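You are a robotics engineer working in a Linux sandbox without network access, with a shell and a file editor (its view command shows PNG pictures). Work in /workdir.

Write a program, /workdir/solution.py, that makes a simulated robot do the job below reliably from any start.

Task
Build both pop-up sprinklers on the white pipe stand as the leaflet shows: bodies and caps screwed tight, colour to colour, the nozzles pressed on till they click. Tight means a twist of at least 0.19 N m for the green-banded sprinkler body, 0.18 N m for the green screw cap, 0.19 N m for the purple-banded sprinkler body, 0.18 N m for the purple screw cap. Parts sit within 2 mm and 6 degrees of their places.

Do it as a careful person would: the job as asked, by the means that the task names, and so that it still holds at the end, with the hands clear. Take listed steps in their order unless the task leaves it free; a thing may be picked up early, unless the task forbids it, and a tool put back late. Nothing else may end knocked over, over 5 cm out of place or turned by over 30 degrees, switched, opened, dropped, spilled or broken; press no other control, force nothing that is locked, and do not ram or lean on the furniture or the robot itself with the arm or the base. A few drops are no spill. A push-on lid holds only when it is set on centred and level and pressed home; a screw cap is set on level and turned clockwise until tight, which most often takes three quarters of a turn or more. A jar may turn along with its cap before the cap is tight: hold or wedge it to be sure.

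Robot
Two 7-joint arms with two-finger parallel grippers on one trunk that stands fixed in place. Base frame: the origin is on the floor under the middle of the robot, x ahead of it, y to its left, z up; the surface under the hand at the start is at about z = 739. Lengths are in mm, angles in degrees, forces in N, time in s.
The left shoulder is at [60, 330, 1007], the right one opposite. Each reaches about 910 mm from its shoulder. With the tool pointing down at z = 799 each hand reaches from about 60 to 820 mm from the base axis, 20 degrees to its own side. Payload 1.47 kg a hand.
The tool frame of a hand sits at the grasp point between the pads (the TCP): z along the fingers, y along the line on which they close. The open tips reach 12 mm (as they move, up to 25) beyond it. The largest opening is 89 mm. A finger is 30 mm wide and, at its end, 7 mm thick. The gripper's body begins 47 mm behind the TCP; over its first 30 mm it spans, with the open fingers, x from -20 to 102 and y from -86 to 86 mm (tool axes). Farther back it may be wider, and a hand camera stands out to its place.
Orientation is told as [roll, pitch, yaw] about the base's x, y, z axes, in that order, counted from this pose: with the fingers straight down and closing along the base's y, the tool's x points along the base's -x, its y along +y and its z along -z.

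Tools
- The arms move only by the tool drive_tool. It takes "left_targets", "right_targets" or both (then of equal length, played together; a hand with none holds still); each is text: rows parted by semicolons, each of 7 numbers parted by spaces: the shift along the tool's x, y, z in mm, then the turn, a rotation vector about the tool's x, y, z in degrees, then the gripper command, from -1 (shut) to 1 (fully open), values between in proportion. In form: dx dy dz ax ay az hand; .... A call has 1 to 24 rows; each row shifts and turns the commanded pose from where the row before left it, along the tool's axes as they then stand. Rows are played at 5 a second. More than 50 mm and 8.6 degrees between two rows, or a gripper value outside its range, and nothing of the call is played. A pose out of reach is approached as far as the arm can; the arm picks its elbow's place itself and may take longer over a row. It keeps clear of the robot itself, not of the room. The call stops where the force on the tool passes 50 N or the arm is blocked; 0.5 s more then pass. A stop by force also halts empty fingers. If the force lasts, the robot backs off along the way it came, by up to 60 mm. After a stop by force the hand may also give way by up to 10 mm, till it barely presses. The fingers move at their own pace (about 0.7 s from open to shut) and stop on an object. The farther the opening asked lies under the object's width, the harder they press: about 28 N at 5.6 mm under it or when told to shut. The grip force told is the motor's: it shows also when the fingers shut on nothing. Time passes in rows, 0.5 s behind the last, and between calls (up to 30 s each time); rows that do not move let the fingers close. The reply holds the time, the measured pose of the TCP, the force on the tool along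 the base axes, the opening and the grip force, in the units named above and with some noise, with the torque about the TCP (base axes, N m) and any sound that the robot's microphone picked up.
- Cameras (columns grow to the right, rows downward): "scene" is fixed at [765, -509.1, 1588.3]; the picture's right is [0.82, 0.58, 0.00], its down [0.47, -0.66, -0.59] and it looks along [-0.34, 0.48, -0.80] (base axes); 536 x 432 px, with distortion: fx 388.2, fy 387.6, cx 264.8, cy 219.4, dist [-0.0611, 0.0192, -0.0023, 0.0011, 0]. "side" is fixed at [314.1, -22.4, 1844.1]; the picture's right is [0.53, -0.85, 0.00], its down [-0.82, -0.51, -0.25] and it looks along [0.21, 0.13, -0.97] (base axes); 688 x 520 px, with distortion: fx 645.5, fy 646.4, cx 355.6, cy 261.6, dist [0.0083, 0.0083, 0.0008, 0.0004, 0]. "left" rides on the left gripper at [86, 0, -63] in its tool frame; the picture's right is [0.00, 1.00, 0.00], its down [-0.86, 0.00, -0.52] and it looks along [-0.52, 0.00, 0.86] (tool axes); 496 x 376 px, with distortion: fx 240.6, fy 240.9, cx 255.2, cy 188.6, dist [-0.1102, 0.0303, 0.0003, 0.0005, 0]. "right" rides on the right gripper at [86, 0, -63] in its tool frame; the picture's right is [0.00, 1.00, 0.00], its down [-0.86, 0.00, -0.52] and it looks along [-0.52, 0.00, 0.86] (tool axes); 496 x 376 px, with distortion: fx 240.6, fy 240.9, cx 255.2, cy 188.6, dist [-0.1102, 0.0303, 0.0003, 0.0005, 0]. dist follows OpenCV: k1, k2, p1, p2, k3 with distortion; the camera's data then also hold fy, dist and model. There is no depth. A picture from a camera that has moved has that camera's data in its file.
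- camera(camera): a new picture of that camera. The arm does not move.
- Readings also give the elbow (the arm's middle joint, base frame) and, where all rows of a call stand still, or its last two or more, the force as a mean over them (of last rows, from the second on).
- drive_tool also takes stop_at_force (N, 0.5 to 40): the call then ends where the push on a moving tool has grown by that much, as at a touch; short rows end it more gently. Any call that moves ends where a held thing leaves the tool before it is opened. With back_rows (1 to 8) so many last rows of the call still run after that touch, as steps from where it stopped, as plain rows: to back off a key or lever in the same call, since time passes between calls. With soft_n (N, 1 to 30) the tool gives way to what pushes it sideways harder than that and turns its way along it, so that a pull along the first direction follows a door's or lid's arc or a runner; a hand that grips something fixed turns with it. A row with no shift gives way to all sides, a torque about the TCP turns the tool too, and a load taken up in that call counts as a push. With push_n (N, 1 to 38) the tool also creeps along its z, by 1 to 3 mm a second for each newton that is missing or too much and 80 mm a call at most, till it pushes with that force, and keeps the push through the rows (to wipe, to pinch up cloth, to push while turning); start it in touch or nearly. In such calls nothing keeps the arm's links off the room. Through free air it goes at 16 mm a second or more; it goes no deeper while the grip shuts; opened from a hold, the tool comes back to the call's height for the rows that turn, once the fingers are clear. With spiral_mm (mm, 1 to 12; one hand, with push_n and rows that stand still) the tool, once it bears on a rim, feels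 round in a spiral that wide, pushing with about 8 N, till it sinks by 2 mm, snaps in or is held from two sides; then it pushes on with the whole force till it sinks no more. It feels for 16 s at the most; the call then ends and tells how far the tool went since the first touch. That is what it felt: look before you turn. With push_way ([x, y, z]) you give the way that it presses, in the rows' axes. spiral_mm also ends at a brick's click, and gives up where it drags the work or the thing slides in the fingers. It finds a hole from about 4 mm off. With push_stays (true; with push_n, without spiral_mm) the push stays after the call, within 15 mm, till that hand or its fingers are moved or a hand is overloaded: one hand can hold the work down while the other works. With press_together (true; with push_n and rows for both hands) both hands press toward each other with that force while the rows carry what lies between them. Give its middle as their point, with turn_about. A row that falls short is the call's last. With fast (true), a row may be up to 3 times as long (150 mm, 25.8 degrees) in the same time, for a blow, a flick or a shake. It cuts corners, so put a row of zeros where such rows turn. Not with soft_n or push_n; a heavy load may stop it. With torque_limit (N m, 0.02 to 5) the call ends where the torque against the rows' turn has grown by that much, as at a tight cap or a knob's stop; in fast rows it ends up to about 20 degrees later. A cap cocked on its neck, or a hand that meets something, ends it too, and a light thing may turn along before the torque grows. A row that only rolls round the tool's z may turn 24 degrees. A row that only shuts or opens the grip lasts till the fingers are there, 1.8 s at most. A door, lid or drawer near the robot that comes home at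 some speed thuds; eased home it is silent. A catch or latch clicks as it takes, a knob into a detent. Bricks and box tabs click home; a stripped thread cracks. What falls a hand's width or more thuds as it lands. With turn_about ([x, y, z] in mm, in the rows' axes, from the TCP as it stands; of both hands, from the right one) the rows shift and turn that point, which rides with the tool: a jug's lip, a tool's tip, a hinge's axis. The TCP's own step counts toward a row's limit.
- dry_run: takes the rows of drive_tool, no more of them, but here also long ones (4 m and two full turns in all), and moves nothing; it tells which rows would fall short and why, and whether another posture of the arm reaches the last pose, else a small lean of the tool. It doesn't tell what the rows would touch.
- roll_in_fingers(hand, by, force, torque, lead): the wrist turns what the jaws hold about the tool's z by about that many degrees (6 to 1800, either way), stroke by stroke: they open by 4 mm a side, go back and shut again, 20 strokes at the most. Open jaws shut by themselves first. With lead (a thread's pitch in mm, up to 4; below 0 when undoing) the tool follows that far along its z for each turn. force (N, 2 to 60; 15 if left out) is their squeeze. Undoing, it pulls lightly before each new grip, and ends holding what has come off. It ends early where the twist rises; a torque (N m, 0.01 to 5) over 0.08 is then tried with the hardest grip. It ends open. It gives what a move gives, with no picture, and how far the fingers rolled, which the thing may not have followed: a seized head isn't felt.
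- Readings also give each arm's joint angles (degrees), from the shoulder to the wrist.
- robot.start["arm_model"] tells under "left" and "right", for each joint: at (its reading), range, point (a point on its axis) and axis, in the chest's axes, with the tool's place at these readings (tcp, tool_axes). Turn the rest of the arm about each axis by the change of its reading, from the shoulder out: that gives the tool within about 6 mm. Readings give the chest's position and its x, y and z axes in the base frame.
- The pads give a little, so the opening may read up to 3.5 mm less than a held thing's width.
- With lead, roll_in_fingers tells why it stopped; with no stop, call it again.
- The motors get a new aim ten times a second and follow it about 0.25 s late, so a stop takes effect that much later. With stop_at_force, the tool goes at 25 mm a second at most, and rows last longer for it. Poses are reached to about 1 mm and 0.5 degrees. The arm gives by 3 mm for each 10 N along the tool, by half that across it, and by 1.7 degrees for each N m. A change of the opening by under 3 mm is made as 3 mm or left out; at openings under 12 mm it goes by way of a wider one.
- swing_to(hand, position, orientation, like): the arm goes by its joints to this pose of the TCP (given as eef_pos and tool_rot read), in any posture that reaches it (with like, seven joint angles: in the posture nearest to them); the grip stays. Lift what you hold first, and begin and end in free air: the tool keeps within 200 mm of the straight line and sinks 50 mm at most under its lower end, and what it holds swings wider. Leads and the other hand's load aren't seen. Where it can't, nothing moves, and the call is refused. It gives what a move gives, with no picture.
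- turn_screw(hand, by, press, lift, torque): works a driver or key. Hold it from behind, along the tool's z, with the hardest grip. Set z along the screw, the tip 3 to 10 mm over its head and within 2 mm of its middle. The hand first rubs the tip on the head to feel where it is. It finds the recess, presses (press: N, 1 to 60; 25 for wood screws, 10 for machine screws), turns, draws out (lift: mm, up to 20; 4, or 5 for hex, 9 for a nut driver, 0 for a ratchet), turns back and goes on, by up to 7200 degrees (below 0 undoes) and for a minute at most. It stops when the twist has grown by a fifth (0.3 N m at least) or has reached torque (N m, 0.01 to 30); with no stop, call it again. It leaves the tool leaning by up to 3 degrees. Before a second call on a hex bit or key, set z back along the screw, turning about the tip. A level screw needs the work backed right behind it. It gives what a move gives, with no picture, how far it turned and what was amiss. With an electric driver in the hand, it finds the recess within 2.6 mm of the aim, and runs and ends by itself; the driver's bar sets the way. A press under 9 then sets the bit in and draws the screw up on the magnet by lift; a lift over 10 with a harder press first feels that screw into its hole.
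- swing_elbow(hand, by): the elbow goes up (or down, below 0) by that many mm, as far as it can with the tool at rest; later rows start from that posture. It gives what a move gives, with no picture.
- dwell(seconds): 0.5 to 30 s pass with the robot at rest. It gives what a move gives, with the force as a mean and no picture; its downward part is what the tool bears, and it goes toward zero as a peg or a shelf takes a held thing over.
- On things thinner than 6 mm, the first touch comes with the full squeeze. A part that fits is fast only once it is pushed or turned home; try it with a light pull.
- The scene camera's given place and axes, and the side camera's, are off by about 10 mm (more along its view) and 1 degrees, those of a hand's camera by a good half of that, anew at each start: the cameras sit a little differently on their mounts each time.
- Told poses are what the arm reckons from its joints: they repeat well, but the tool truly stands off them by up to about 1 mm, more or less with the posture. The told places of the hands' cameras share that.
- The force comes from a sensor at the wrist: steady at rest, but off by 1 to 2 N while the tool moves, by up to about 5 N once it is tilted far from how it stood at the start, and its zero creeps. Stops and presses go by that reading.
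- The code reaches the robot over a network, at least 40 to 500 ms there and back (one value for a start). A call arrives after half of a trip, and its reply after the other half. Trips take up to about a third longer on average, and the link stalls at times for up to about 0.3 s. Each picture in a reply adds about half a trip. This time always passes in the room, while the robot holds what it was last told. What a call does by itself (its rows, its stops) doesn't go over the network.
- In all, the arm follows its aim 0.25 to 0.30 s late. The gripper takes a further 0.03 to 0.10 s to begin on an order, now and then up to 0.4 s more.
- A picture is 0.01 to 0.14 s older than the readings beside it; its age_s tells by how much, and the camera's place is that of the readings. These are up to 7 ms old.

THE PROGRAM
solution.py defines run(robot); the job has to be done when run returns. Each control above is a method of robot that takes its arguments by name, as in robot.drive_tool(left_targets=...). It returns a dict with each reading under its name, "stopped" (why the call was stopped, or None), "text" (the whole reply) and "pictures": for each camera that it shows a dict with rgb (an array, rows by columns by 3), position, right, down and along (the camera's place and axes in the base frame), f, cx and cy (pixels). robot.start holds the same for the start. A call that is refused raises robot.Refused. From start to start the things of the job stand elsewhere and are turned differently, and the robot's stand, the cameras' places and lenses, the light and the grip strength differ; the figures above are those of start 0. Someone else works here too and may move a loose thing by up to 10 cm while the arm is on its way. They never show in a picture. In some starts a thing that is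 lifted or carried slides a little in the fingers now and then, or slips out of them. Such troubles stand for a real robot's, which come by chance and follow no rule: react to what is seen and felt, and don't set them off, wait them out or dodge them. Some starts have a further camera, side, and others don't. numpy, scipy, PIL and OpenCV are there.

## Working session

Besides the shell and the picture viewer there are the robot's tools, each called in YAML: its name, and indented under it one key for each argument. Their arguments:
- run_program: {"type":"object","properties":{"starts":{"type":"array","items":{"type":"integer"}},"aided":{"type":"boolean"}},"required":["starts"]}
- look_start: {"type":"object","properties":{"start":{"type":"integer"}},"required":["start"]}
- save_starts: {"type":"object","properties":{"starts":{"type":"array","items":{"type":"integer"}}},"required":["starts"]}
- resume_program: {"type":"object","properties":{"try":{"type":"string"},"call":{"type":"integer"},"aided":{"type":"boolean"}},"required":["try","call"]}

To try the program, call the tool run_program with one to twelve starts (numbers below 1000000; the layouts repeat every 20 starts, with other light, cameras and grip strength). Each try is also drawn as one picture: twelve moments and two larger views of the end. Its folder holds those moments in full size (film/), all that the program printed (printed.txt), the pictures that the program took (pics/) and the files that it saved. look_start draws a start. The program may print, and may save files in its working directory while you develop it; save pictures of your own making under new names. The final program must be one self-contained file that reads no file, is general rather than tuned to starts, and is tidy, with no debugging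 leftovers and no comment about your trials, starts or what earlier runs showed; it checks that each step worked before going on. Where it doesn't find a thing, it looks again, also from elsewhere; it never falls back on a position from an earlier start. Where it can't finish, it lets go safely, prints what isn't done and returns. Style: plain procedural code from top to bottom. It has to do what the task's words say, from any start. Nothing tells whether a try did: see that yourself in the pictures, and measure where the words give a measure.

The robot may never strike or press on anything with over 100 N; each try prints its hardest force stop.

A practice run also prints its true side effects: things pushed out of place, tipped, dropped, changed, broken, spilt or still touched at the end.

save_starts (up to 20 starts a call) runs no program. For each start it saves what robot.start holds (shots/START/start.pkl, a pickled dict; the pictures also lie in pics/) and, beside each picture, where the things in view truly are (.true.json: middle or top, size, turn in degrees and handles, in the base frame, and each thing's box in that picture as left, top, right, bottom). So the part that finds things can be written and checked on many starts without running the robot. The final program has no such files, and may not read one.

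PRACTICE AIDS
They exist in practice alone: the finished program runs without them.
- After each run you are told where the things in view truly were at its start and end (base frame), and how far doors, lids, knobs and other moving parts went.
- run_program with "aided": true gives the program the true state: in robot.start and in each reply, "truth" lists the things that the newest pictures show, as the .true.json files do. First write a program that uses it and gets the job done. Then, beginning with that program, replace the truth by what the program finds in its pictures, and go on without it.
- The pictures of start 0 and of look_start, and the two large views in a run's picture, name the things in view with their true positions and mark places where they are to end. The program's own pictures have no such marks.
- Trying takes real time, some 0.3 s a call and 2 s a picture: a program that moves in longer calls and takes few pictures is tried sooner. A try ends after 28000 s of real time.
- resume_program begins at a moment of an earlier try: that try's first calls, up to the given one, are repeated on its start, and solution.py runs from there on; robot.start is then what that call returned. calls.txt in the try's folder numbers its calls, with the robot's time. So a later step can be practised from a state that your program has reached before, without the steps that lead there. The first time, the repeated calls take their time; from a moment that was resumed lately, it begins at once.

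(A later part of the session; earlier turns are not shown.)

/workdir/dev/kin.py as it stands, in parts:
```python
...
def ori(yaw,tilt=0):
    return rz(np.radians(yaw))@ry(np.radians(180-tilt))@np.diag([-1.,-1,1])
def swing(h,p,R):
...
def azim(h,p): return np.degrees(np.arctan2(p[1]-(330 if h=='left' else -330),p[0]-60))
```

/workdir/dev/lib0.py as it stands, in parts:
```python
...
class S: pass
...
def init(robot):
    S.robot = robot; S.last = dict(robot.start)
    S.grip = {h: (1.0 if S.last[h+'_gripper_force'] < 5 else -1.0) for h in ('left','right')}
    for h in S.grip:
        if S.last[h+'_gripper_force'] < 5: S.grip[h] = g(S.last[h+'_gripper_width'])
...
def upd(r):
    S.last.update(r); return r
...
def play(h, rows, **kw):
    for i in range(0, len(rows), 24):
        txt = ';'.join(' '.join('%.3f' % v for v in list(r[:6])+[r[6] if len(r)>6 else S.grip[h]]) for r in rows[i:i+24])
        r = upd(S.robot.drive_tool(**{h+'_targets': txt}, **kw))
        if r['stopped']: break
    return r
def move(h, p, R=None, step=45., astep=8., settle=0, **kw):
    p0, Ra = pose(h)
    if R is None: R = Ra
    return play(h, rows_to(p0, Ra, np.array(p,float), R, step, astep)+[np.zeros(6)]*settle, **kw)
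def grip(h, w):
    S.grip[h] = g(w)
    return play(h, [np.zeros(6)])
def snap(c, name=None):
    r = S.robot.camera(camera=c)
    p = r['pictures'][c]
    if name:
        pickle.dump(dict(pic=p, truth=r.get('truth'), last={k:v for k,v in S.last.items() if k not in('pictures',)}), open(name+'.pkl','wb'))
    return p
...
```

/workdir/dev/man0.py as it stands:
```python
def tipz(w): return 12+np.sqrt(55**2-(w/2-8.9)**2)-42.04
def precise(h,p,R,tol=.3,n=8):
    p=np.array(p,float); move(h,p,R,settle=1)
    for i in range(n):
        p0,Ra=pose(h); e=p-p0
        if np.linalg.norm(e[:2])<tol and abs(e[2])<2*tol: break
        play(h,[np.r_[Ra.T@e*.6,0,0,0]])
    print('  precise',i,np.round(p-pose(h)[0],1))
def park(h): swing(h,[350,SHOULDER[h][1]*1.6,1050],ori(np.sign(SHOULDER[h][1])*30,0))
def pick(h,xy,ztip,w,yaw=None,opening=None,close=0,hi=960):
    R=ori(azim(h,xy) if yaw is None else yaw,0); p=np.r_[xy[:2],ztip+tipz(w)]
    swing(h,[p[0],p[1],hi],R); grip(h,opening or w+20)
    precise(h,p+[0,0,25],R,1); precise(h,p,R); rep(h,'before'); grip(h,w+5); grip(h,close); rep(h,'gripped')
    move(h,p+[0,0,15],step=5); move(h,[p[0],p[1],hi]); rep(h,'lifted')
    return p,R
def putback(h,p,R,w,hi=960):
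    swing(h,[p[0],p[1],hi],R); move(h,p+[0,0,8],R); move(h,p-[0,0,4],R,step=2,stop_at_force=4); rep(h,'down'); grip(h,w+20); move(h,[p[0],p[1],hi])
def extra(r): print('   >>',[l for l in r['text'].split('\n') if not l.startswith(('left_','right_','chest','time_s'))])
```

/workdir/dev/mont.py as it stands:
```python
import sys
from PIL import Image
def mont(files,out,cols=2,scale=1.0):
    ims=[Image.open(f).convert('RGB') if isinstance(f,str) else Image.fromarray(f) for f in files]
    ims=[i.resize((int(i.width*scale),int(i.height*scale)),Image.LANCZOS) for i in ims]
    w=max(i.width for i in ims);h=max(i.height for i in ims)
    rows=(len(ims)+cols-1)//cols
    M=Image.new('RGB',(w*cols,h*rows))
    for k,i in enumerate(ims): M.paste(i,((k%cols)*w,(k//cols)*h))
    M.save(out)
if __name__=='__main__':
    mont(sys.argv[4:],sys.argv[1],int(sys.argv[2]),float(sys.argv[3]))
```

run_program:
  starts: [0]
  aided: true

```text
start 0: the program ran to its end; ended at 262 s after 192 calls; force stops 0; side effects: none; picture: runs/006_start0/film.png
truly, at the start (base frame, mm): white pipe stand middle [520.0, 86.0, 765.0], turned -78.0 degrees; short riser stem middle [349.0, 259.0, 788.0], turned 155.0 degrees; short riser spring middle [328.0, 456.0, 769.0], turned -28.0 degrees; wiper seal middle [710.0, 201.0, 746.0], turned 146.0 degrees; nozzle filter middle [518.0, 261.0, 750.0], turned -48.0 degrees; tall riser stem middle [687.0, -39.0, 806.0], turned 101.0 degrees; tall riser spring middle [423.0, -285.0, 798.0], turned -108.0 degrees; wiper seal middle [770.0, -220.0, 746.0], turned 34.0 degrees; nozzle filter middle [553.0, -313.0, 750.0], turned 98.0 degrees; green-banded sprinkler body middle [583.0, 440.0, 758.0], turned 14.0 degrees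; green screw cap middle [363.0, 69.0, 748.0], turned 111.0 degrees; yellow spray nozzle middle [720.0, 87.0, 747.0], turned 92.0 degrees; purple-banded sprinkler body middle [590.0, -125.0, 758.0], turned -12.0 degrees; purple screw cap middle [595.0, -238.0, 748.0], turned 77.0 degrees; red spray nozzle middle [375.0, -52.0, 747.0], turned 107.0 degrees; wooden parts holder middle [379.0, 420.0, 758.0], turned -84.0 degrees
truly, at the end (base frame, mm): white pipe stand middle [520.0, 86.0, 765.0], turned -78.0 degrees; short riser stem middle [349.0, 257.0, 788.0], turned 159.0 degrees; short riser spring middle [325.0, 456.0, 769.0], turned -10.0 degrees; wiper seal middle [663.0, 132.0, 746.0], turned 142.0 degrees; nozzle filter middle [518.0, 261.0, 750.0], turned -37.0 degrees; tall riser stem middle [687.0, -39.0, 806.0], turned 101.0 degrees; wiper seal middle [770.0, -220.0, 746.0], turned 34.0 degrees; nozzle filter middle [553.0, -313.0, 750.0], turned 98.0 degrees; green-banded sprinkler body middle [583.0, 440.0, 781.0], turned 13.0 degrees; green screw cap middle [363.0, 68.0, 748.0], turned 110.0 degrees; yellow spray nozzle middle [720.0, 86.0, 747.0], turned 92.0 degrees; purple-banded sprinkler body middle [590.0, -125.0, 758.0], turned -12.0 degrees; purple screw cap middle [595.0, -238.0, 748.0], turned 77.0 degrees; red spray nozzle middle [375.0, -52.0, 747.0], turned 107.0 degrees; wooden parts holder middle [379.0, 420.0, 758.0], turned -84.0 degrees; wooden parts holder middle [433.0, -256.0, 758.0], turned -108.0 degrees
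t 212.3 p [349.0, 258.9, 844.1] r [0.0, 0.2, 166.2] F [-0.1, -0.1, 0.0] T [0.04, -0.02, -0.01] w 16.8 28.6 q [9.9, -22.4, 4.3, 161.2, 2.4, 41.0, -1.8] stop None
lifted left t 214.8 p [348.4, 259.1, 959.6] r [0.0, -0.1, 166.1] F [0.2, 0.0, -0.3] T [0.01, 0.03, 0.0] w 16.8 28.3 q [9.9, -34.5, 3.5, 149.0, 2.1, 65.6, -2.0] stop None
stem left t 218.6 p [500.1, -33.8, 1078.3] r [0.0, 31.0, 90.0] F [0.5, -0.1, -0.1] T [0.03, 0.08, -0.04] w 16.8 27.8 q [22.7, 4.7, 8.0, 101.0, 29.7, 61.0, -70.9] stop None
posture differs [-24.  51.  30. 106. -99. -80.  29.] [-70.4, 62.3, 82.4, 130.4, 57.7, 48.0, -134.2]
stemb left t 224.1 p [499.1, 25.0, 995.8] r [-179.2, 80.5, -89.2] F [-0.1, -0.6, -0.4] T [-0.05, 0.05, 0.0] w 16.8 28.3 q [-59.9, 66.1, 81.3, 128.5, 61.9, 39.9, -140.5] stop None
refused left [349. 259. 960.] [ 10. -34.   4. 149.   2.  66.  -2.] it found no way there; nothing moved
down left t 231.0 p [349.8, 258.0, 844.0] r [0.2, 0.0, 166.1] F [-0.2, -0.1, 0.8] T [-0.01, 0.0, -0.01] w 16.8 28.2 q [-148.1, 23.1, 160.5, 160.8, -11.0, 41.6, 8.2] stop stopped in row 7 (left hand): the force on the tool changed by as much as was asked; the commanded pose now lies on the row's line, as far along as the tool got
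posture differs [ -2.   1.  -6. 155.  10. -26.  -5.] [-12.3, 1.3, 3.9, 154.7, 9.8, -26.4, -5.2]
 left t 241.1 p [555.6, 433.4, 767.4] r [0.1, 50.0, -165.9] F [-0.3, -0.6, 0.0] T [0.05, 0.02, 0.04] w 65.6 0.1 q [-12.8, 35.6, 3.2, 148.0, 5.1, -53.7, -1.9] stop None
 left t 242.9 p [555.1, 432.8, 767.4] r [0.1, 50.0, -165.9] F [-0.5, -0.5, 0.6] T [0.04, 0.05, 0.02] w 37.2 27.7 q [-12.8, 35.7, 3.2, 148.1, 5.2, -53.9, -1.9] stop None
 left t 245.1 p [556.1, 433.0, 918.1] r [0.1, 50.0, -165.9] F [-0.3, -0.2, 0.1] T [0.01, 0.05, -0.01] w 37.2 27.8 q [-10.9, 1.2, 2.8, 154.5, 10.4, -25.9, -5.6] stop None
[3.76295786e+01 9.17504300e-15 6.06238046e+01]
refused left [ 500.   15. 1100.] [ 29.  20.  13.  69. -11.  98. -49.] it found no way there; nothing moved
refused left [ 500.   58. 1026.] [ -28.    1.   38.  125.   74.   68. -120.] it found no way there; nothing moved
NO IK left [np.float64(592.841031196036), np.float64(442.45364465402514), 960]
down left t 251.4 p [592.1, 442.2, 810.0] r [-0.5, -40.0, -165.8] F [-0.2, -0.5, 0.7] T [0.06, 0.05, -0.03] w 37.2 27.6 q [-1.7, 74.4, -38.5, 32.1, 31.6, 119.7, -8.4] stop stopped in row 6 (left hand): the force on the tool changed by as much as was asked; the commanded pose now lies on the row's line, as far along as the tool got
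```

```bash
cd /workdir; cd runs/006_start0; cat printed.txt | sed 's/ q \[[^]]*\]//; s/ r \[[^]]*\]//' | cut -c1-200 | grep -v -E "^before|^lifted"; ls *.pkl
```

```text
solution.py:119: UserWarning: Gimbal lock detected. Setting third angle to zero since it is not possible to uniquely determine all angles.
  swing('right',[500,-130,1000],ori(90,90)); rep('right')
posture differs [ -20.   44.   17.  105. -102.  -84.   33.] [-75.2, 45.5, 79.0, 130.0, 58.1, 57.6, -131.4]
 right t 10.5 p [500.4, -130.1, 1000.7] F [0.6, -0.1, -0.5] T [-0.02, 0.03, 0.04] w 88.7 0.0 stop None
  precise 0 [ 0.4 -0.3 -0. ]
  precise 7 [0.3 0.  0.6]
gripped left t 24.6 p [709.7, 200.9, 771.9] F [0.0, 0.0, -0.2] T [0.0, 0.0, 0.0] w 0.0 22.4 stop None
seal left t 32.6 p [499.7, -60.5, 1035.3] F [0.1, 0.2, -0.4] T [-0.05, 0.02, 0.0] w 0.0 22.5 stop None
posture differs [ -6.  47.  20. 105. -86. -83.  28.] [-60.9, 81.7, 90.7, 130.7, 42.9, 25.3, -125.3]
seal left t 37.9 p [500.0, -48.0, 1009.8] F [-0.5, 0.0, -0.4] T [-0.06, 0.06, 0.07] w 0.0 23.1 stop None
down left t 47.2 p [709.7, 201.2, 767.5] F [0.0, -0.2, 0.0] T [0.04, 0.01, 0.0] w 0.0 23.0 stop None
  precise 0 [ 0.2 -0.6  0.8]
  precise 7 [-0.1 -0.5  0. ]
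gripped left t 64.9 p [363.3, 68.3, 769.3] F [0.1, 0.0, -0.1] T [0.01, 0.03, 0.0] w 45.2 27.4 stop None
cap left t 71.8 p [499.1, -61.8, 1032.2] F [0.2, 0.0, -0.6] T [-0.03, 0.03, -0.01] w 45.2 27.7 stop None
posture differs [ -6.  47.  20. 105. -85. -82.  28.] [-60.1, 82.2, 90.9, 130.6, 43.1, 24.5, -125.5]
cap left t 77.5 p [500.4, -51.8, 1010.1] F [-0.5, -0.3, -0.3] T [-0.04, 0.06, 0.06] w 45.2 27.2 stop None
down left t 86.3 p [363.9, 67.9, 769.3] F [-0.3, -0.1, 0.1] T [0.01, -0.06, 0.0] w 45.2 27.8 stop stopped in row 6 (left hand): the force on the tool changed by as much as was asked; the commanded pos
posture differs [  2.   3.   7. 125.  -1.  52. -66.] [11.1, 3.4, -2.7, 124.6, 0.5, 52.1, -66.8]
  precise 0 [0.  0.1 0.9]
  precise 6 [-0.2  0.1 -0.4]
gripped left t 102.6 p [518.2, 260.6, 780.3] F [-0.2, -0.3, 0.1] T [0.05, -0.03, 0.0] w 13.3 27.8 stop None
posture differs [  2.   2.  25. 107.  31.  60. -76.] [17.7, 1.6, 9.1, 107.2, 31.7, 60.3, -76.4]
fil left t 109.8 p [499.5, -59.5, 1040.6] F [0.2, -0.1, -0.8] T [-0.04, 0.03, -0.01] w 12.8 28.2 stop None
posture differs [ -6.  47.  19. 105. -86. -83.  28.] [-61.6, 80.9, 90.5, 131.0, 43.9, 26.0, -125.8]
fil left t 115.8 p [500.7, -43.9, 1007.6] F [-0.3, -0.1, -0.6] T [-0.09, 0.05, 0.02] w 12.8 27.5 stop None
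down left t 123.8 p [518.6, 260.9, 780.0] F [-0.1, -0.1, 0.1] T [0.03, -0.01, 0.0] w 12.8 27.6 stop stopped in row 6 (left hand): the force on the tool changed by as much as was asked; the commanded p
  precise 0 [0.1 0.2 0.4]
  precise 1 [-0.1 -0.2 -0.4]
gripped left t 135.8 p [720.3, 86.2, 773.4] F [-0.2, -0.2, 0.1] T [0.04, -0.03, -0.01] w 20.7 27.8 stop None
noz left t 143.3 p [499.9, -60.5, 1035.0] F [0.1, 0.3, -0.1] T [-0.03, 0.03, -0.01] w 20.7 27.8 stop None
posture differs [ -6.  47.  20. 105. -85. -83.  28.] [-60.8, 81.7, 90.8, 130.6, 43.0, 25.3, -125.3]
noz left t 148.9 p [499.9, -49.4, 1008.7] F [-0.4, 0.0, -0.5] T [-0.06, 0.04, 0.05] w 20.7 28.1 stop None
down left t 159.3 p [720.3, 85.9, 773.4] F [0.2, -0.1, 0.5] T [0.02, 0.0, 0.0] w 20.7 27.9 stop stopped in row 6 (left hand): the force on the tool changed by as much as was asked; the commanded pose 
  precise 0 [-0.6  0.1 -0.1]
  precise 7 [ 0.9 -0.3  0. ]
gripped left t 179.0 p [327.0, 456.3, 808.9] F [0.0, 0.0, -0.1] T [0.01, -0.01, 0.0] w 22.8 27.4 stop None
spring left t 184.9 p [500.3, -51.4, 1047.6] F [0.3, 0.0, -0.1] T [0.0, 0.06, -0.03] w 21.9 28.1 stop None
posture differs [ -6.  47.  18. 105. -86. -85.  28.] [116.6, -88.2, -88.9, 132.8, 30.0, 22.9, -116.0]
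spring left t 192.1 p [500.4, -33.7, 1006.5] F [-0.3, -0.1, -0.6] T [-0.08, 0.05, 0.04] w 21.6 27.8 stop None
down left t 200.6 p [328.2, 455.7, 807.7] F [0.0, 0.0, 0.5] T [0.03, 0.01, 0.0] w 21.6 27.5 stop stopped in row 7 (left hand): the force on the tool changed by as much as was asked; the commanded pose
  precise 0 [0.6 0.1 0.2]
  precise 3 [ 0.  -0.2 -0.1]
gripped left t 212.3 p [349.0, 258.9, 844.1] F [-0.1, -0.1, 0.0] T [0.04, -0.02, -0.01] w 16.8 28.6 stop None
stem left t 218.6 p [500.1, -33.8, 1078.3] F [0.5, -0.1, -0.1] T [0.03, 0.08, -0.04] w 16.8 27.8 stop None
posture differs [-24.  51.  30. 106. -99. -80.  29.] [-70.4, 62.3, 82.4, 130.4, 57.7, 48.0, -134.2]
stemb left t 224.1 p [499.1, 25.0, 995.8] F [-0.1, -0.6, -0.4] T [-0.05, 0.05, 0.0] w 16.8 28.3 stop None
refused left [349. 259. 960.] [ 10. -34.   4. 149.   2.  66.  -2.] it found no way there; nothing moved
down left t 231.0 p [349.8, 258.0, 844.0] F [-0.2, -0.1, 0.8] T [-0.01, 0.0, -0.01] w 16.8 28.2 stop stopped in row 7 (left hand): the force on the tool changed by as much as was asked; the commanded 
posture differs [ -2.   1.  -6. 155.  10. -26.  -5.] [-12.3, 1.3, 3.9, 154.7, 9.8, -26.4, -5.2]
 left t 241.1 p [555.6, 433.4, 767.4] F [-0.3, -0.6, 0.0] T [0.05, 0.02, 0.04] w 65.6 0.1 stop None
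 left t 242.9 p [555.1, 432.8, 767.4] F [-0.5, -0.5, 0.6] T [0.04, 0.05, 0.02] w 37.2 27.7 stop None
 left t 245.1 p [556.1, 433.0, 918.1] F [-0.3, -0.2, 0.1] T [0.01, 0.05, -0.01] w 37.2 27.8 stop None
[3.76295786e+01 9.17504300e-15 6.06238046e+01]
refused left [ 500.   15. 1100.] [ 29.  20.  13.  69. -11.  98. -49.] it found no way there; nothing moved
refused left [ 500.   58. 1026.] [ -28.    1.   38.  125.   74.   68. -120.] it found no way there; nothing moved
NO IK left [np.float64(592.841031196036), np.float64(442.45364465402514), 960]
down left t 251.4 p [592.1, 442.2, 810.0] F [-0.2, -0.5, 0.7] T [0.06, 0.05, -0.03] w 37.2 27.6 stop stopped in row 6 (left hand): the force on the tool changed by as much as was asked; the commanded 
bodytop0.pkl
bodytop1.pkl
bodytop2.pkl
cap0.pkl
cap1.pkl
fil0.pkl
fil1.pkl
noz0.pkl
noz1.pkl
own_cap0.pkl
own_cap1.pkl
own_fil0.pkl
own_fil1.pkl
own_noz0.pkl
own_noz1.pkl
own_seal0.pkl
own_seal1.pkl
own_spring0.pkl
own_spring1.pkl
own_stem0.pkl
own_stemb0.pkl
seal0.pkl
seal1.pkl
spring0.pkl
spring1.pkl
stem0.pkl
stemb0.pkl
```

```bash
cd /workdir && cat > dev/crop.py <<'E'
import sys,pickle,cv2
sys.path.insert(0,'/workdir/dev')
from mont import mont
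out,cols,z,x0,y0,x1,y1=sys.argv[1],int(sys.argv[2]),float(sys.argv[3]),*map(int,sys.argv[4:8])
def ld(f): return pickle.load(open(f,'rb'))['pic']['rgb'] if f.endswith('pkl') else cv2.imread(f)[...,::-1].copy()
mont([ld(f)[y0:y1,x0:x1] for f in sys.argv[8:]],out,cols,z)
E
cd runs/006_start0; python3 ../../dev/crop.py ../../v/a.png 4 3 180 110 330 260 cap{0,1}.pkl fil{0,1}.pkl noz{0,1}.pkl spring{0,1}.pkl stem0.pkl stemb0.pkl bodytop{0,1}.pkl;  python3 ../../dev/crop.py ../../v/b.png 3 2 130 110 380 376 own_{cap,fil,noz,spring,stem}0.pkl bodytop2.pkl; ls film
```

```text
00_0s.png
01_18s.png
02_36s.png
03_56s.png
04_73s.png
05_91s.png
06_116s.png
07_137s.png
08_167s.png
09_197s.png
10_231s.png
11_262s.png
```

View /workdir/v/a.png

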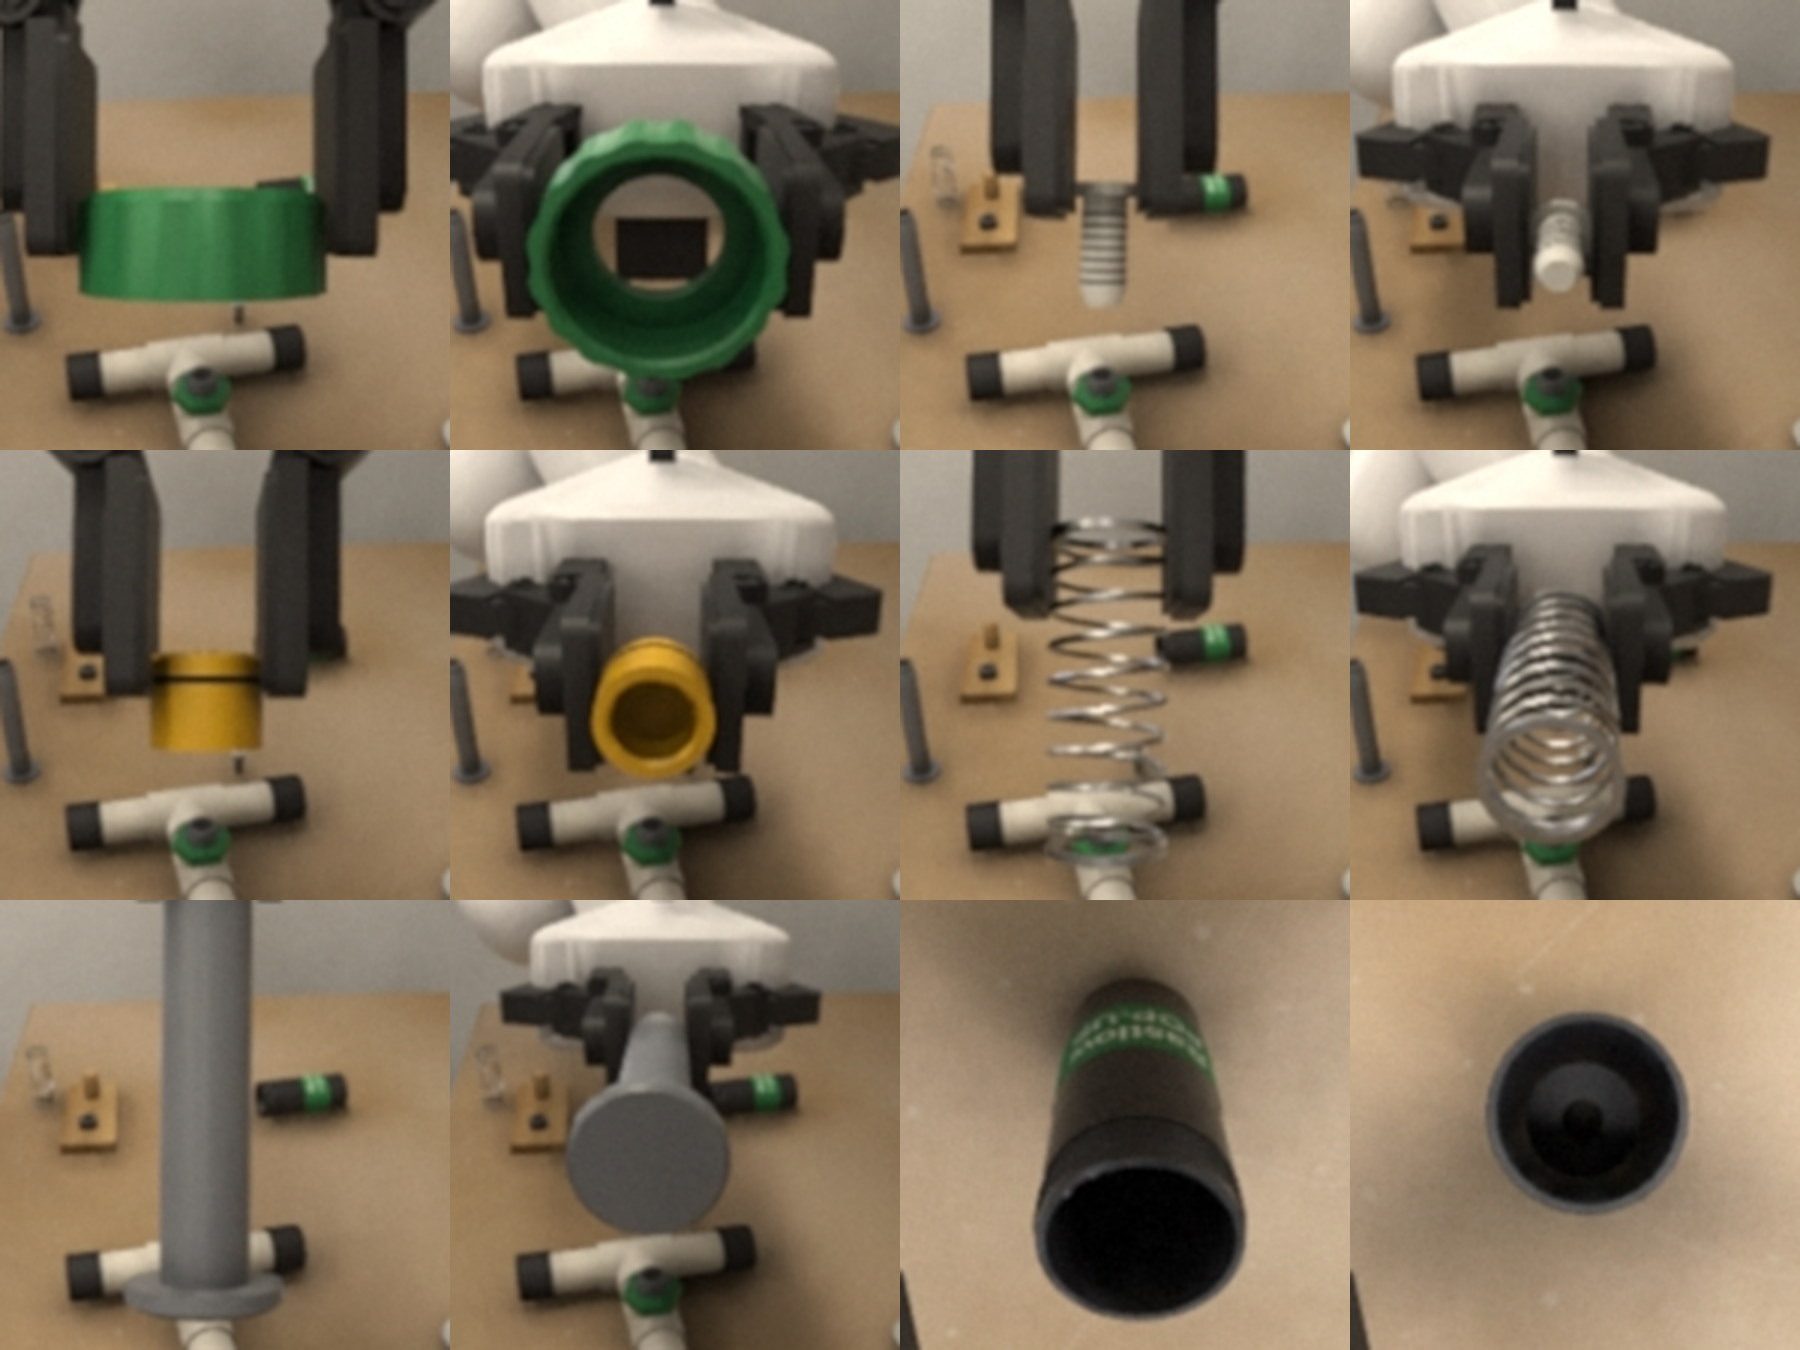

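View /workdir/v/b.png

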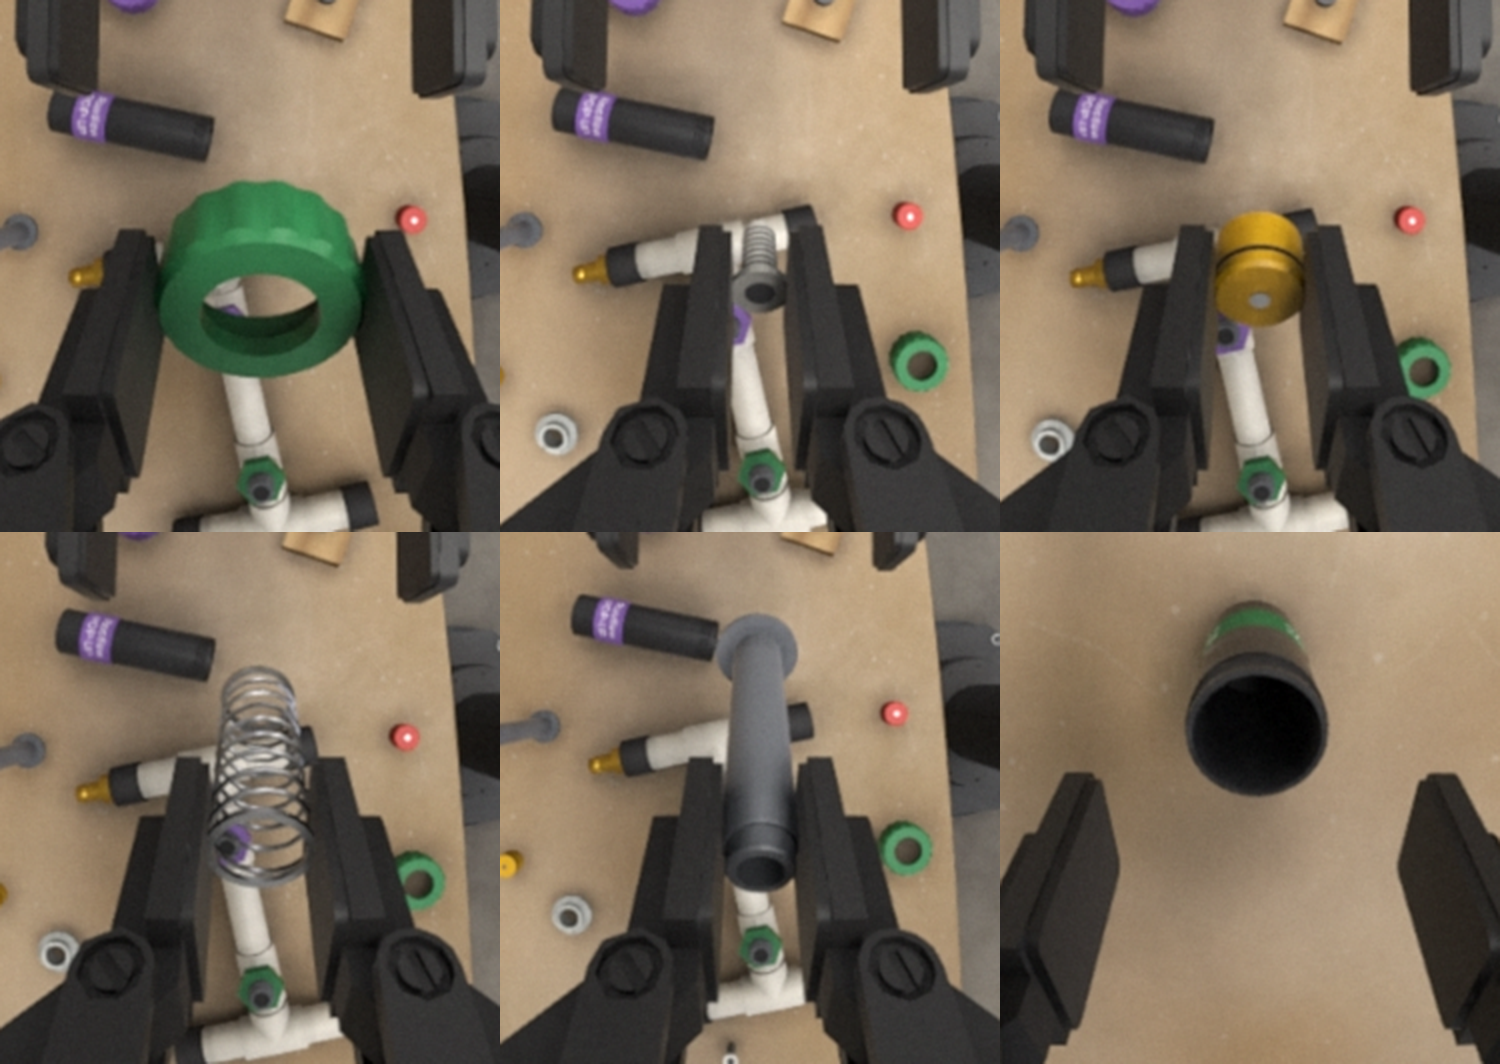

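```bash
cd /workdir/runs/006_start0; python3 ../../dev/crop.py ../../v/a.png 3 2.5 300 100 500 300 film/00_0s.png film/01_18s.png film/02_36s.png; head -12 calls.txt
```

```text
1 3.4 s swing_to
2 6.9 s swing_to
3 10.5 s swing_to
4 12.7 s swing_to
5 14.2 s drive_tool
6 15.7 s drive_tool
7 16.8 s drive_tool
8 17.6 s drive_tool
9 18.4 s drive_tool
10 19.3 s drive_tool
11 20.1 s drive_tool
12 20.9 s drive_tool
```

View /workdir/v/a.png

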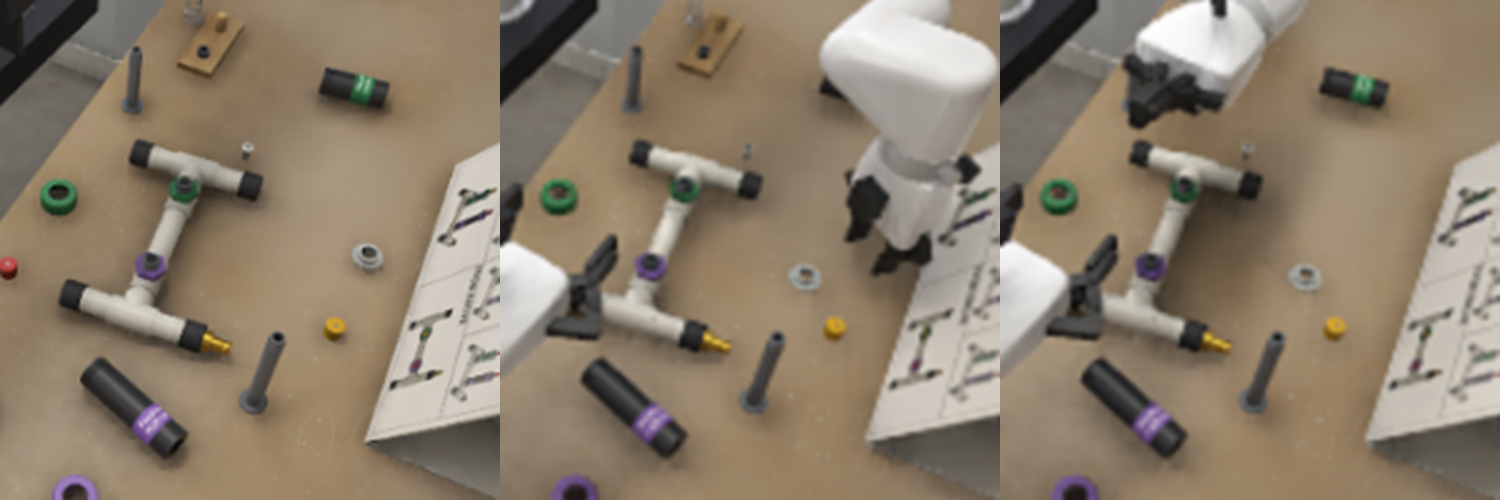

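```bash
cd /workdir && cat >> dev/man0.py <<'E'
def where(name,near=None,c='scene'):
    T=[t for t in S.robot.camera(camera=c)['truth'] if t['name'].startswith(name)]
    if near is not None: T.sort(key=lambda t:np.linalg.norm(np.array(t['centre'][:2])-near))
    for t in T[:1]: print('   truth',t['name'],t['centre'],t['yaw'],t['tilt'],t['foot_top_z'])
    return T[0] if T else None
def rep(h, tag=''):
    r=S.last
    print(tag, 't',r['time_s'],'p', r[h+'_eef_pos'], 'r', r[h+'_tool_rot'], 'F', r[h+'_ft_force'], 'T', r[h+'_ft_torque'], 'w', r[h+'_gripper_width'], r[h+'_gripper_force'], (r['stopped'] or '')[:110],[l for l in r['text'].split('\n') if not l.startswith(('left','right','chest','time_s','stopped'))] or '')
E
cat > dev/e5.py <<'E'
def run(robot):
    init(robot); park('left'); park('right')
    h='left'; Z=739
    a=np.array([np.cos(np.radians(14)),np.sin(np.radians(14)),0]); R=ori(14,50)
    c=np.array([583,440,Z+18.5])-a*22; p=c-R[:,2]*8+[0,0,5]
    swing(h,p+[0,0,150],R); grip(h,65); move(h,p+[0,0,20],R); move(h,p,R,step=4,stop_at_force=5); where('green-b'); grip(h,0); rep(h); move(h,p+[0,0,100],R,step=20); rep(h)
    bot=R.T@(c+a*64.5-p); print(bot)
    R2=ori(14,-40); p2=np.array([520,440,Z])-R2@bot
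    move(h,p2+[0,0,40],R2)
    putback(h,p2,R2,45,hi=870)
    t=where('green-b')
    p,R=pick(h,t['centre'],Z+85-25,37,yaw=0,hi=900)
    G=np.array([492.3,141.4]); az=azim(h,G); R=ori(az+150,0); z0=p[2]+53
    swing(h,np.r_[G,z0+30],R); precise(h,np.r_[G,z0+3],R); snap(h,'above')
    move(h,np.r_[G,z0-12],R,step=1.5,stop_at_force=5); rep(h,'touch'); print(z0)
    play(h,[np.zeros(6)]*3,push_n=6); rep(h,'push')
    for i in range(7):
        r=play(h,[np.r_[0,0,0,0,0,14]]*3,push_n=6,torque_limit=0.25); rep(h,'turn')
        if r['stopped']: break
    where('green-b'); where('white')
E
cat dev/lib0.py dev/kin.py dev/man0.py dev/e5.py > solution.py
```

```text
(no output)
```

run_program:
  starts: [0]
  aided: true

```text
start 0: the program ran to its end; ended at 62 s after 47 calls; force stops 0; side effects: pu short body is still touched; picture: runs/007_start0/film.png
truly, at the start (base frame, mm): white pipe stand middle [520.0, 86.0, 765.0], turned -78.0 degrees; short riser stem middle [349.0, 259.0, 788.0], turned 155.0 degrees; short riser spring middle [328.0, 456.0, 769.0], turned -28.0 degrees; wiper seal middle [710.0, 201.0, 746.0], turned 146.0 degrees; nozzle filter middle [518.0, 261.0, 750.0], turned -48.0 degrees; tall riser stem middle [687.0, -39.0, 806.0], turned 101.0 degrees; tall riser spring middle [423.0, -285.0, 798.0], turned -108.0 degrees; wiper seal middle [770.0, -220.0, 746.0], turned 34.0 degrees; nozzle filter middle [553.0, -313.0, 750.0], turned 98.0 degrees; green-banded sprinkler body middle [583.0, 440.0, 758.0], turned 14.0 degrees; green screw cap middle [363.0, 69.0, 748.0], turned 111.0 degrees; yellow spray nozzle middle [720.0, 87.0, 747.0], turned 92.0 degrees; purple-banded sprinkler body middle [590.0, -125.0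, 758.0], turned -12.0 degrees; purple screw cap middle [595.0, -238.0, 748.0], turned 77.0 degrees; red spray nozzle middle [375.0, -52.0, 747.0], turned 107.0 degrees; wooden parts holder middle [379.0, 420.0, 758.0], turned -84.0 degrees
truly, at the end (base frame, mm): white pipe stand middle [519.0, 86.0, 765.0], turned -78.0 degrees; short riser stem middle [349.0, 259.0, 788.0], turned 155.0 degrees; short riser spring middle [328.0, 456.0, 769.0], turned -28.0 degrees; wiper seal middle [710.0, 201.0, 746.0], turned 146.0 degrees; nozzle filter middle [518.0, 261.0, 750.0], turned -48.0 degrees; tall riser stem middle [687.0, -39.0, 806.0], turned 101.0 degrees; tall riser spring middle [423.0, -285.0, 798.0], turned -108.0 degrees; wiper seal middle [770.0, -220.0, 746.0], turned 34.0 degrees; nozzle filter middle [553.0, -313.0, 750.0], turned 98.0 degrees; green-banded sprinkler body middle [491.0, 142.0, 827.0], turned -154.0 degrees; green screw cap middle [363.0, 69.0, 748.0], turned 111.0 degrees; yellow spray nozzle middle [720.0, 87.0, 747.0], turned 92.0 degrees; purple-banded sprinkler body middle [590.0, -125.0, 758.0], turned -12.0 degrees; purple screw cap middle [595.0, -238.0, 748.0], turned 77.0 degrees; red spray nozzle middle [375.0, -52.0, 747.0], turned 107.0 degrees; wooden parts holder middle [379.0, 420.0, 758.0], turned -84.0 degrees
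   truth green-banded sprinkler body [583.0, 440.0, 758.0] 14.0 90 [739.0, 776.0]
 t 15.8 p [556.0, 433.4, 767.3] r [0.1, 49.7, -165.7] F [-0.9, -0.4, 0.0] T [0.04, -0.05, 0.0] w 37.6 28.4  
 t 17.6 p [555.0, 433.1, 867.4] r [0.1, 49.8, -166.2] F [-0.5, -0.3, -0.4] T [0.04, 0.0, -0.01] w 37.6 28.2  
[3.76295786e+01 9.17504300e-15 6.06238046e+01]
down t 25.1 p [529.3, 442.5, 809.9] r [-0.3, -40.0, -165.8] F [0.1, -0.6, -0.2] T [0.07, 0.09, -0.06] w 37.2 27.8 stopped in row 6 (left hand): the force on the tool changed by as much as was asked; the commanded pose now li 
   truth green-banded sprinkler body [520.0, 440.0, 781.0] 14.0 0 [739.0, 824.0]
  precise 0 [ 0.1 -0.3 -0.3]
  precise 7 [0.7 0.5 0.4]
before t 39.2 p [519.3, 439.5, 822.7] r [0.0, -0.1, -179.7] F [0.0, -0.1, 0.0] T [0.02, 0.0, 0.0] w 57.1 0.0  
gripped t 41.3 p [519.3, 439.6, 822.8] r [0.0, -0.1, -179.7] F [-0.2, 0.0, 0.3] T [0.0, -0.02, 0.0] w 36.4 27.8  
lifted t 43.7 p [519.6, 440.8, 899.4] r [0.0, -0.2, -179.7] F [-0.2, 0.1, -0.6] T [0.0, -0.01, 0.0] w 36.4 27.7  
posture differs [ 10.   4.  14. 122.  -1.  53. 151.] [18.5, 4.4, 5.3, 122.1, -0.7, 53.5, 150.5]
  precise 1 [ 0.1 -0.1  0.4]
touch t 52.1 p [491.7, 141.2, 870.4] r [0.1, 0.1, -53.8] F [-0.1, -0.3, -0.1] T [0.15, -0.02, -0.03] w 36.4 28.3 stopped in row 9 (left hand): the force on the tool changed by as much as was asked; the commanded pose now li 
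876.1157014542329
push t 53.3 p [491.8, 141.2, 870.3] r [0.1, 0.1, -53.8] F [-5.2, 0.4, 8.1] T [0.19, 0.09, 0.03] w 36.4 28.0  
turn t 54.7 p [491.3, 141.1, 870.2] r [0.1, -0.1, -95.8] F [-4.7, -0.7, 4.5] T [-0.01, -0.05, 0.04] w 36.4 27.8  
turn t 55.9 p [491.4, 141.1, 870.1] r [0.1, -0.2, -137.7] F [-5.5, 1.4, 5.5] T [0.02, 0.0, 0.03] w 36.4 28.2  
turn t 57.1 p [491.1, 141.6, 869.9] r [0.2, -0.2, -179.4] F [-5.0, 0.6, 5.0] T [0.24, 0.16, 0.03] w 36.4 27.9  
turn t 58.4 p [491.2, 142.2, 869.3] r [0.2, -0.1, 138.7] F [-4.9, 1.2, 5.0] T [0.24, 0.11, 0.03] w 36.4 28.0  
turn t 59.7 p [491.6, 142.5, 869.1] r [0.1, 0.0, 96.3] F [-3.1, 0.8, 4.7] T [0.29, 0.2, 0.02] w 36.4 27.7  
turn t 60.9 p [492.1, 142.4, 869.2] r [0.1, 0.1, 54.3] F [-2.7, 0.7, 4.1] T [0.26, 0.2, 0.03] w 36.4 28.2  
turn t 62.1 p [492.4, 141.9, 869.0] r [0.1, 0.1, 12.5] F [-2.9, 0.8, 4.4] T [0.27, 0.16, 0.03] w 36.4 27.9  
   truth green-banded sprinkler body [491.0, 142.0, 827.0] -154.0 0 [785.0, 870.0]
   truth white pipe stand [519.0, 86.0, 765.0] -78.0 0 [739.0, 792.0]
```

```bash
cd /workdir; cd runs/007_start0; head -14 printed.txt; tail -2 calls.txt
```

```text
   truth green-banded sprinkler body [583.0, 440.0, 758.0] 14.0 90 [739.0, 776.0]
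 t 15.8 p [556.0, 433.4, 767.3] r [0.1, 49.7, -165.7] F [-0.9, -0.4, 0.0] T [0.04, -0.05, 0.0] w 37.6 28.4  
 t 17.6 p [555.0, 433.1, 867.4] r [0.1, 49.8, -166.2] F [-0.5, -0.3, -0.4] T [0.04, 0.0, -0.01] w 37.6 28.2  
[3.76295786e+01 9.17504300e-15 6.06238046e+01]
down t 25.1 p [529.3, 442.5, 809.9] r [-0.3, -40.0, -165.8] F [0.1, -0.6, -0.2] T [0.07, 0.09, -0.06] w 37.2 27.8 stopped in row 6 (left hand): the force on the tool changed by as much as was asked; the commanded pose now li 
   truth green-banded sprinkler body [520.0, 440.0, 781.0] 14.0 0 [739.0, 824.0]
  precise 0 [ 0.1 -0.3 -0.3]
  precise 7 [0.7 0.5 0.4]
before t 39.2 p [519.3, 439.5, 822.7] r [0.0, -0.1, -179.7] F [0.0, -0.1, 0.0] T [0.02, 0.0, 0.0] w 57.1 0.0  
gripped t 41.3 p [519.3, 439.6, 822.8] r [0.0, -0.1, -179.7] F [-0.2, 0.0, 0.3] T [0.0, -0.02, 0.0] w 36.4 27.8  
lifted t 43.7 p [519.6, 440.8, 899.4] r [0.0, -0.2, -179.7] F [-0.2, 0.1, -0.6] T [0.0, -0.01, 0.0] w 36.4 27.7  
posture differs [ 10.   4.  14. 122.  -1.  53. 151.] [18.5, 4.4, 5.3, 122.1, -0.7, 53.5, 150.5]
  precise 1 [ 0.1 -0.1  0.4]
touch t 52.1 p [491.7, 141.2, 870.4] r [0.1, 0.1, -53.8] F [-0.1, -0.3, -0.1] T [0.15, -0.02, -0.03] w 36.4 28.3 stopped in row 9 (left hand): the force on the tool changed by as much as was asked; the commanded pose now li 
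46 62.2 s camera
47 62.3 s camera
```

```bash
cd /workdir && cat > dev/e6.py <<'E'
def run(robot):
    init(robot); h='left'
    for k in range(4):
        grip(h,50); rep(h,'open'); where('green-b')
        play(h,[np.r_[0,0,0,0,0,-21]]*14); rep(h,'back'); grip(h,0); rep(h,'shut')
        for i in range(7):
            r=play(h,[np.r_[0,0,0,0,0,14]]*3,push_n=6,torque_limit=0.25); rep(h,'turn')
            if r['stopped']: break
        where('green-b'); where('white')
        if r['stopped']: break
    upd(robot.dwell(seconds=1)); rep(h,'dwell')
    for i in range(12):
        r=play(h,[np.r_[0,0,0,0,0,1.5]]*2,push_n=10); rep(h,'more')
    where('green-b'); where('white')
E
cat dev/lib0.py dev/kin.py dev/man0.py dev/e6.py > solution.py
```

```text
(no output)
```

resume_program:
  try: "007_start0"
  call: 45
  aided: true

```text
start 0: the program ran to its end; ended at 120 s after 52 calls; force stops 0; side effects: pu short body is still touched; picture: runs/008_start0/film.png
truly, at the start (base frame, mm): white pipe stand middle [520.0, 86.0, 765.0], turned -78.0 degrees; short riser stem middle [349.0, 259.0, 788.0], turned 155.0 degrees; short riser spring middle [328.0, 456.0, 769.0], turned -28.0 degrees; wiper seal middle [710.0, 201.0, 746.0], turned 146.0 degrees; nozzle filter middle [518.0, 261.0, 750.0], turned -48.0 degrees; tall riser stem middle [687.0, -39.0, 806.0], turned 101.0 degrees; tall riser spring middle [423.0, -285.0, 798.0], turned -108.0 degrees; wiper seal middle [770.0, -220.0, 746.0], turned 34.0 degrees; nozzle filter middle [553.0, -313.0, 750.0], turned 98.0 degrees; green-banded sprinkler body middle [583.0, 440.0, 758.0], turned 14.0 degrees; green screw cap middle [363.0, 69.0, 748.0], turned 111.0 degrees;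 yellow spray nozzle middle [720.0, 87.0, 747.0], turned 92.0 degrees; purple-banded sprinkler body middle [590.0, -125.0, 758.0], turned -12.0 degrees; purple screw cap middle [595.0, -238.0, 748.0], turned 77.0 degrees; red spray nozzle middle [375.0, -52.0, 747.0], turned 107.0 degrees; wooden parts holder middle [379.0, 420.0, 758.0], turned -84.0 degrees
truly, at the end (base frame, mm): white pipe stand middle [520.0, 89.0, 765.0], turned -78.0 degrees; short riser stem middle [349.0, 259.0, 788.0], turned 155.0 degrees; short riser spring middle [328.0, 456.0, 769.0], turned -28.0 degrees; wiper seal middle [710.0, 201.0, 746.0], turned 146.0 degrees; nozzle filter middle [518.0, 261.0, 750.0], turned -48.0 degrees; tall riser stem middle [687.0, -39.0, 806.0], turned 101.0 degrees; tall riser spring middle [423.0, -285.0, 798.0], turned -108.0 degrees; wiper seal middle [770.0, -220.0, 746.0], turned 34.0 degrees; nozzle filter middle [553.0, -313.0, 750.0], turned 98.0 degrees; green-banded sprinkler body middle [493.0, 145.0, 823.0], turned 140.0 degrees; green screw cap middle [363.0, 69.0, 748.0], turned 111.0 degrees; yellow spray nozzle middle [720.0, 87.0, 747.0], turned 92.0 degrees; purple-banded sprinkler body middle [590.0, -125.0, 758.0], turned -12.0 degrees; purple screw cap middle [595.0, -238.0, 748.0], turned 77.0 degrees; red spray nozzle middle [375.0, -52.0, 747.0], turned 107.0 degrees; wooden parts holder middle [379.0, 420.0, 758.0], turned -84.0 degrees
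6] F [0.1, -0.3, -0.3] T [0.06, 0.01, -0.01] w 37.2 27.3  
turn t 100.1 p [491.8, 141.3, 858.3] r [0.1, -0.1, -95.6] F [-4.4, 1.1, 8.0] T [0.09, 0.06, 0.05] w 37.2 27.9  
turn t 101.4 p [491.8, 141.4, 858.3] r [0.1, -0.1, -137.7] F [-3.2, 0.8, 5.7] T [-0.01, 0.09, 0.04] w 37.2 27.5  
turn t 102.6 p [491.7, 141.8, 858.1] r [0.1, -0.2, -179.9] F [-4.7, 2.4, 6.9] T [-0.01, 0.06, 0.03] w 37.2 27.9  
turn t 103.8 p [491.8, 142.2, 857.7] r [0.2, -0.1, 138.5] F [-4.6, 2.5, 7.1] T [0.0, 0.01, 0.03] w 37.2 27.2  
turn t 105.1 p [491.9, 141.5, 857.4] r [0.1, 0.1, 111.4] F [-0.5, -1.9, 0.4] T [-0.02, -0.03, -0.25] w 36.7 26.4 stopped in row 3 (left hand): the torque grew by the amount asked; the commanded pose is now the measured one 
   truth green-banded sprinkler body [491.0, 143.0, 824.0] 152.0 0 [781.0, 866.0]
   truth white pipe stand [520.0, 88.0, 765.0] -76.0 0 [739.0, 792.0]
dwell t 106.8 p [491.9, 141.6, 857.4] r [0.2, 0.1, 111.5] F [-0.8, -2.5, 0.3] T [-0.03, -0.05, -0.21] w 36.7 26.8  
more t 107.9 p [492.3, 140.8, 857.3] r [0.4, 0.1, 109.1] F [-7.5, -1.3, 13.3] T [0.09, 0.29, 0.12] w 36.4 26.0  
more t 108.9 p [492.2, 140.8, 857.3] r [0.4, 0.1, 106.4] F [-5.4, -2.1, 9.4] T [0.08, 0.18, 0.34] w 36.4 25.3  
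more t 109.9 p [492.1, 140.6, 857.3] r [0.4, 0.1, 103.7] F [-5.5, -2.0, 9.2] T [0.07, 0.14, 0.35] w 36.4 25.7  
more t 111.0 p [491.9, 140.0, 857.6] r [0.3, 0.1, 100.7] F [-6.5, -1.1, 11.5] T [0.07, 0.18, 0.37] w 36.0 25.3  
more t 112.0 p [491.7, 140.0, 857.6] r [0.3, 0.1, 97.7] F [-6.6, -1.5, 11.4] T [0.07, 0.15, 0.37] w 36.0 25.5  
more t 113.0 p [492.4, 140.2, 857.5] r [0.4, 0.2, 95.1] F [-5.9, -2.9, 8.9] T [0.04, 0.15, 0.48] w 36.0 25.5  
more t 114.1 p [492.4, 139.8, 857.4] r [0.3, 0.4, 92.2] F [-4.9, -4.3, 10.1] T [0.03, 0.21, 0.65] w 36.4 26.1  
more t 115.1 p [492.4, 140.6, 856.9] r [-0.1, 0.4, 88.9] F [-4.1, -3.4, 8.3] T [-0.08, 0.02, 0.51] w 36.7 27.0  
more t 116.1 p [492.3, 140.5, 856.5] r [-0.1, 0.3, 86.1] F [-4.6, -3.1, 9.9] T [-0.02, 0.2, 0.47] w 37.2 27.1  
more t 117.3 p [492.5, 140.5, 856.2] r [-0.1, 0.2, 83.0] F [-4.2, -2.8, 8.2] T [0.01, 0.09, 0.48] w 37.2 27.3  
more t 118.3 p [492.4, 140.8, 855.8] r [-0.1, 0.2, 80.0] F [-6.6, -1.2, 10.9] T [0.08, 0.15, 0.43] w 37.2 26.9  
more t 119.3 p [492.3, 141.1, 855.4] r [0.0, 0.0, 76.7] F [-6.0, -1.6, 9.1] T [0.06, 0.08, 0.39] w 37.2 28.2  
   truth green-banded sprinkler body [493.0, 145.0, 823.0] 140.0 0 [781.0, 866.0]
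   truth white pipe stand [520.0, 89.0, 765.0] -78.0 0 [739.0, 792.0]
```

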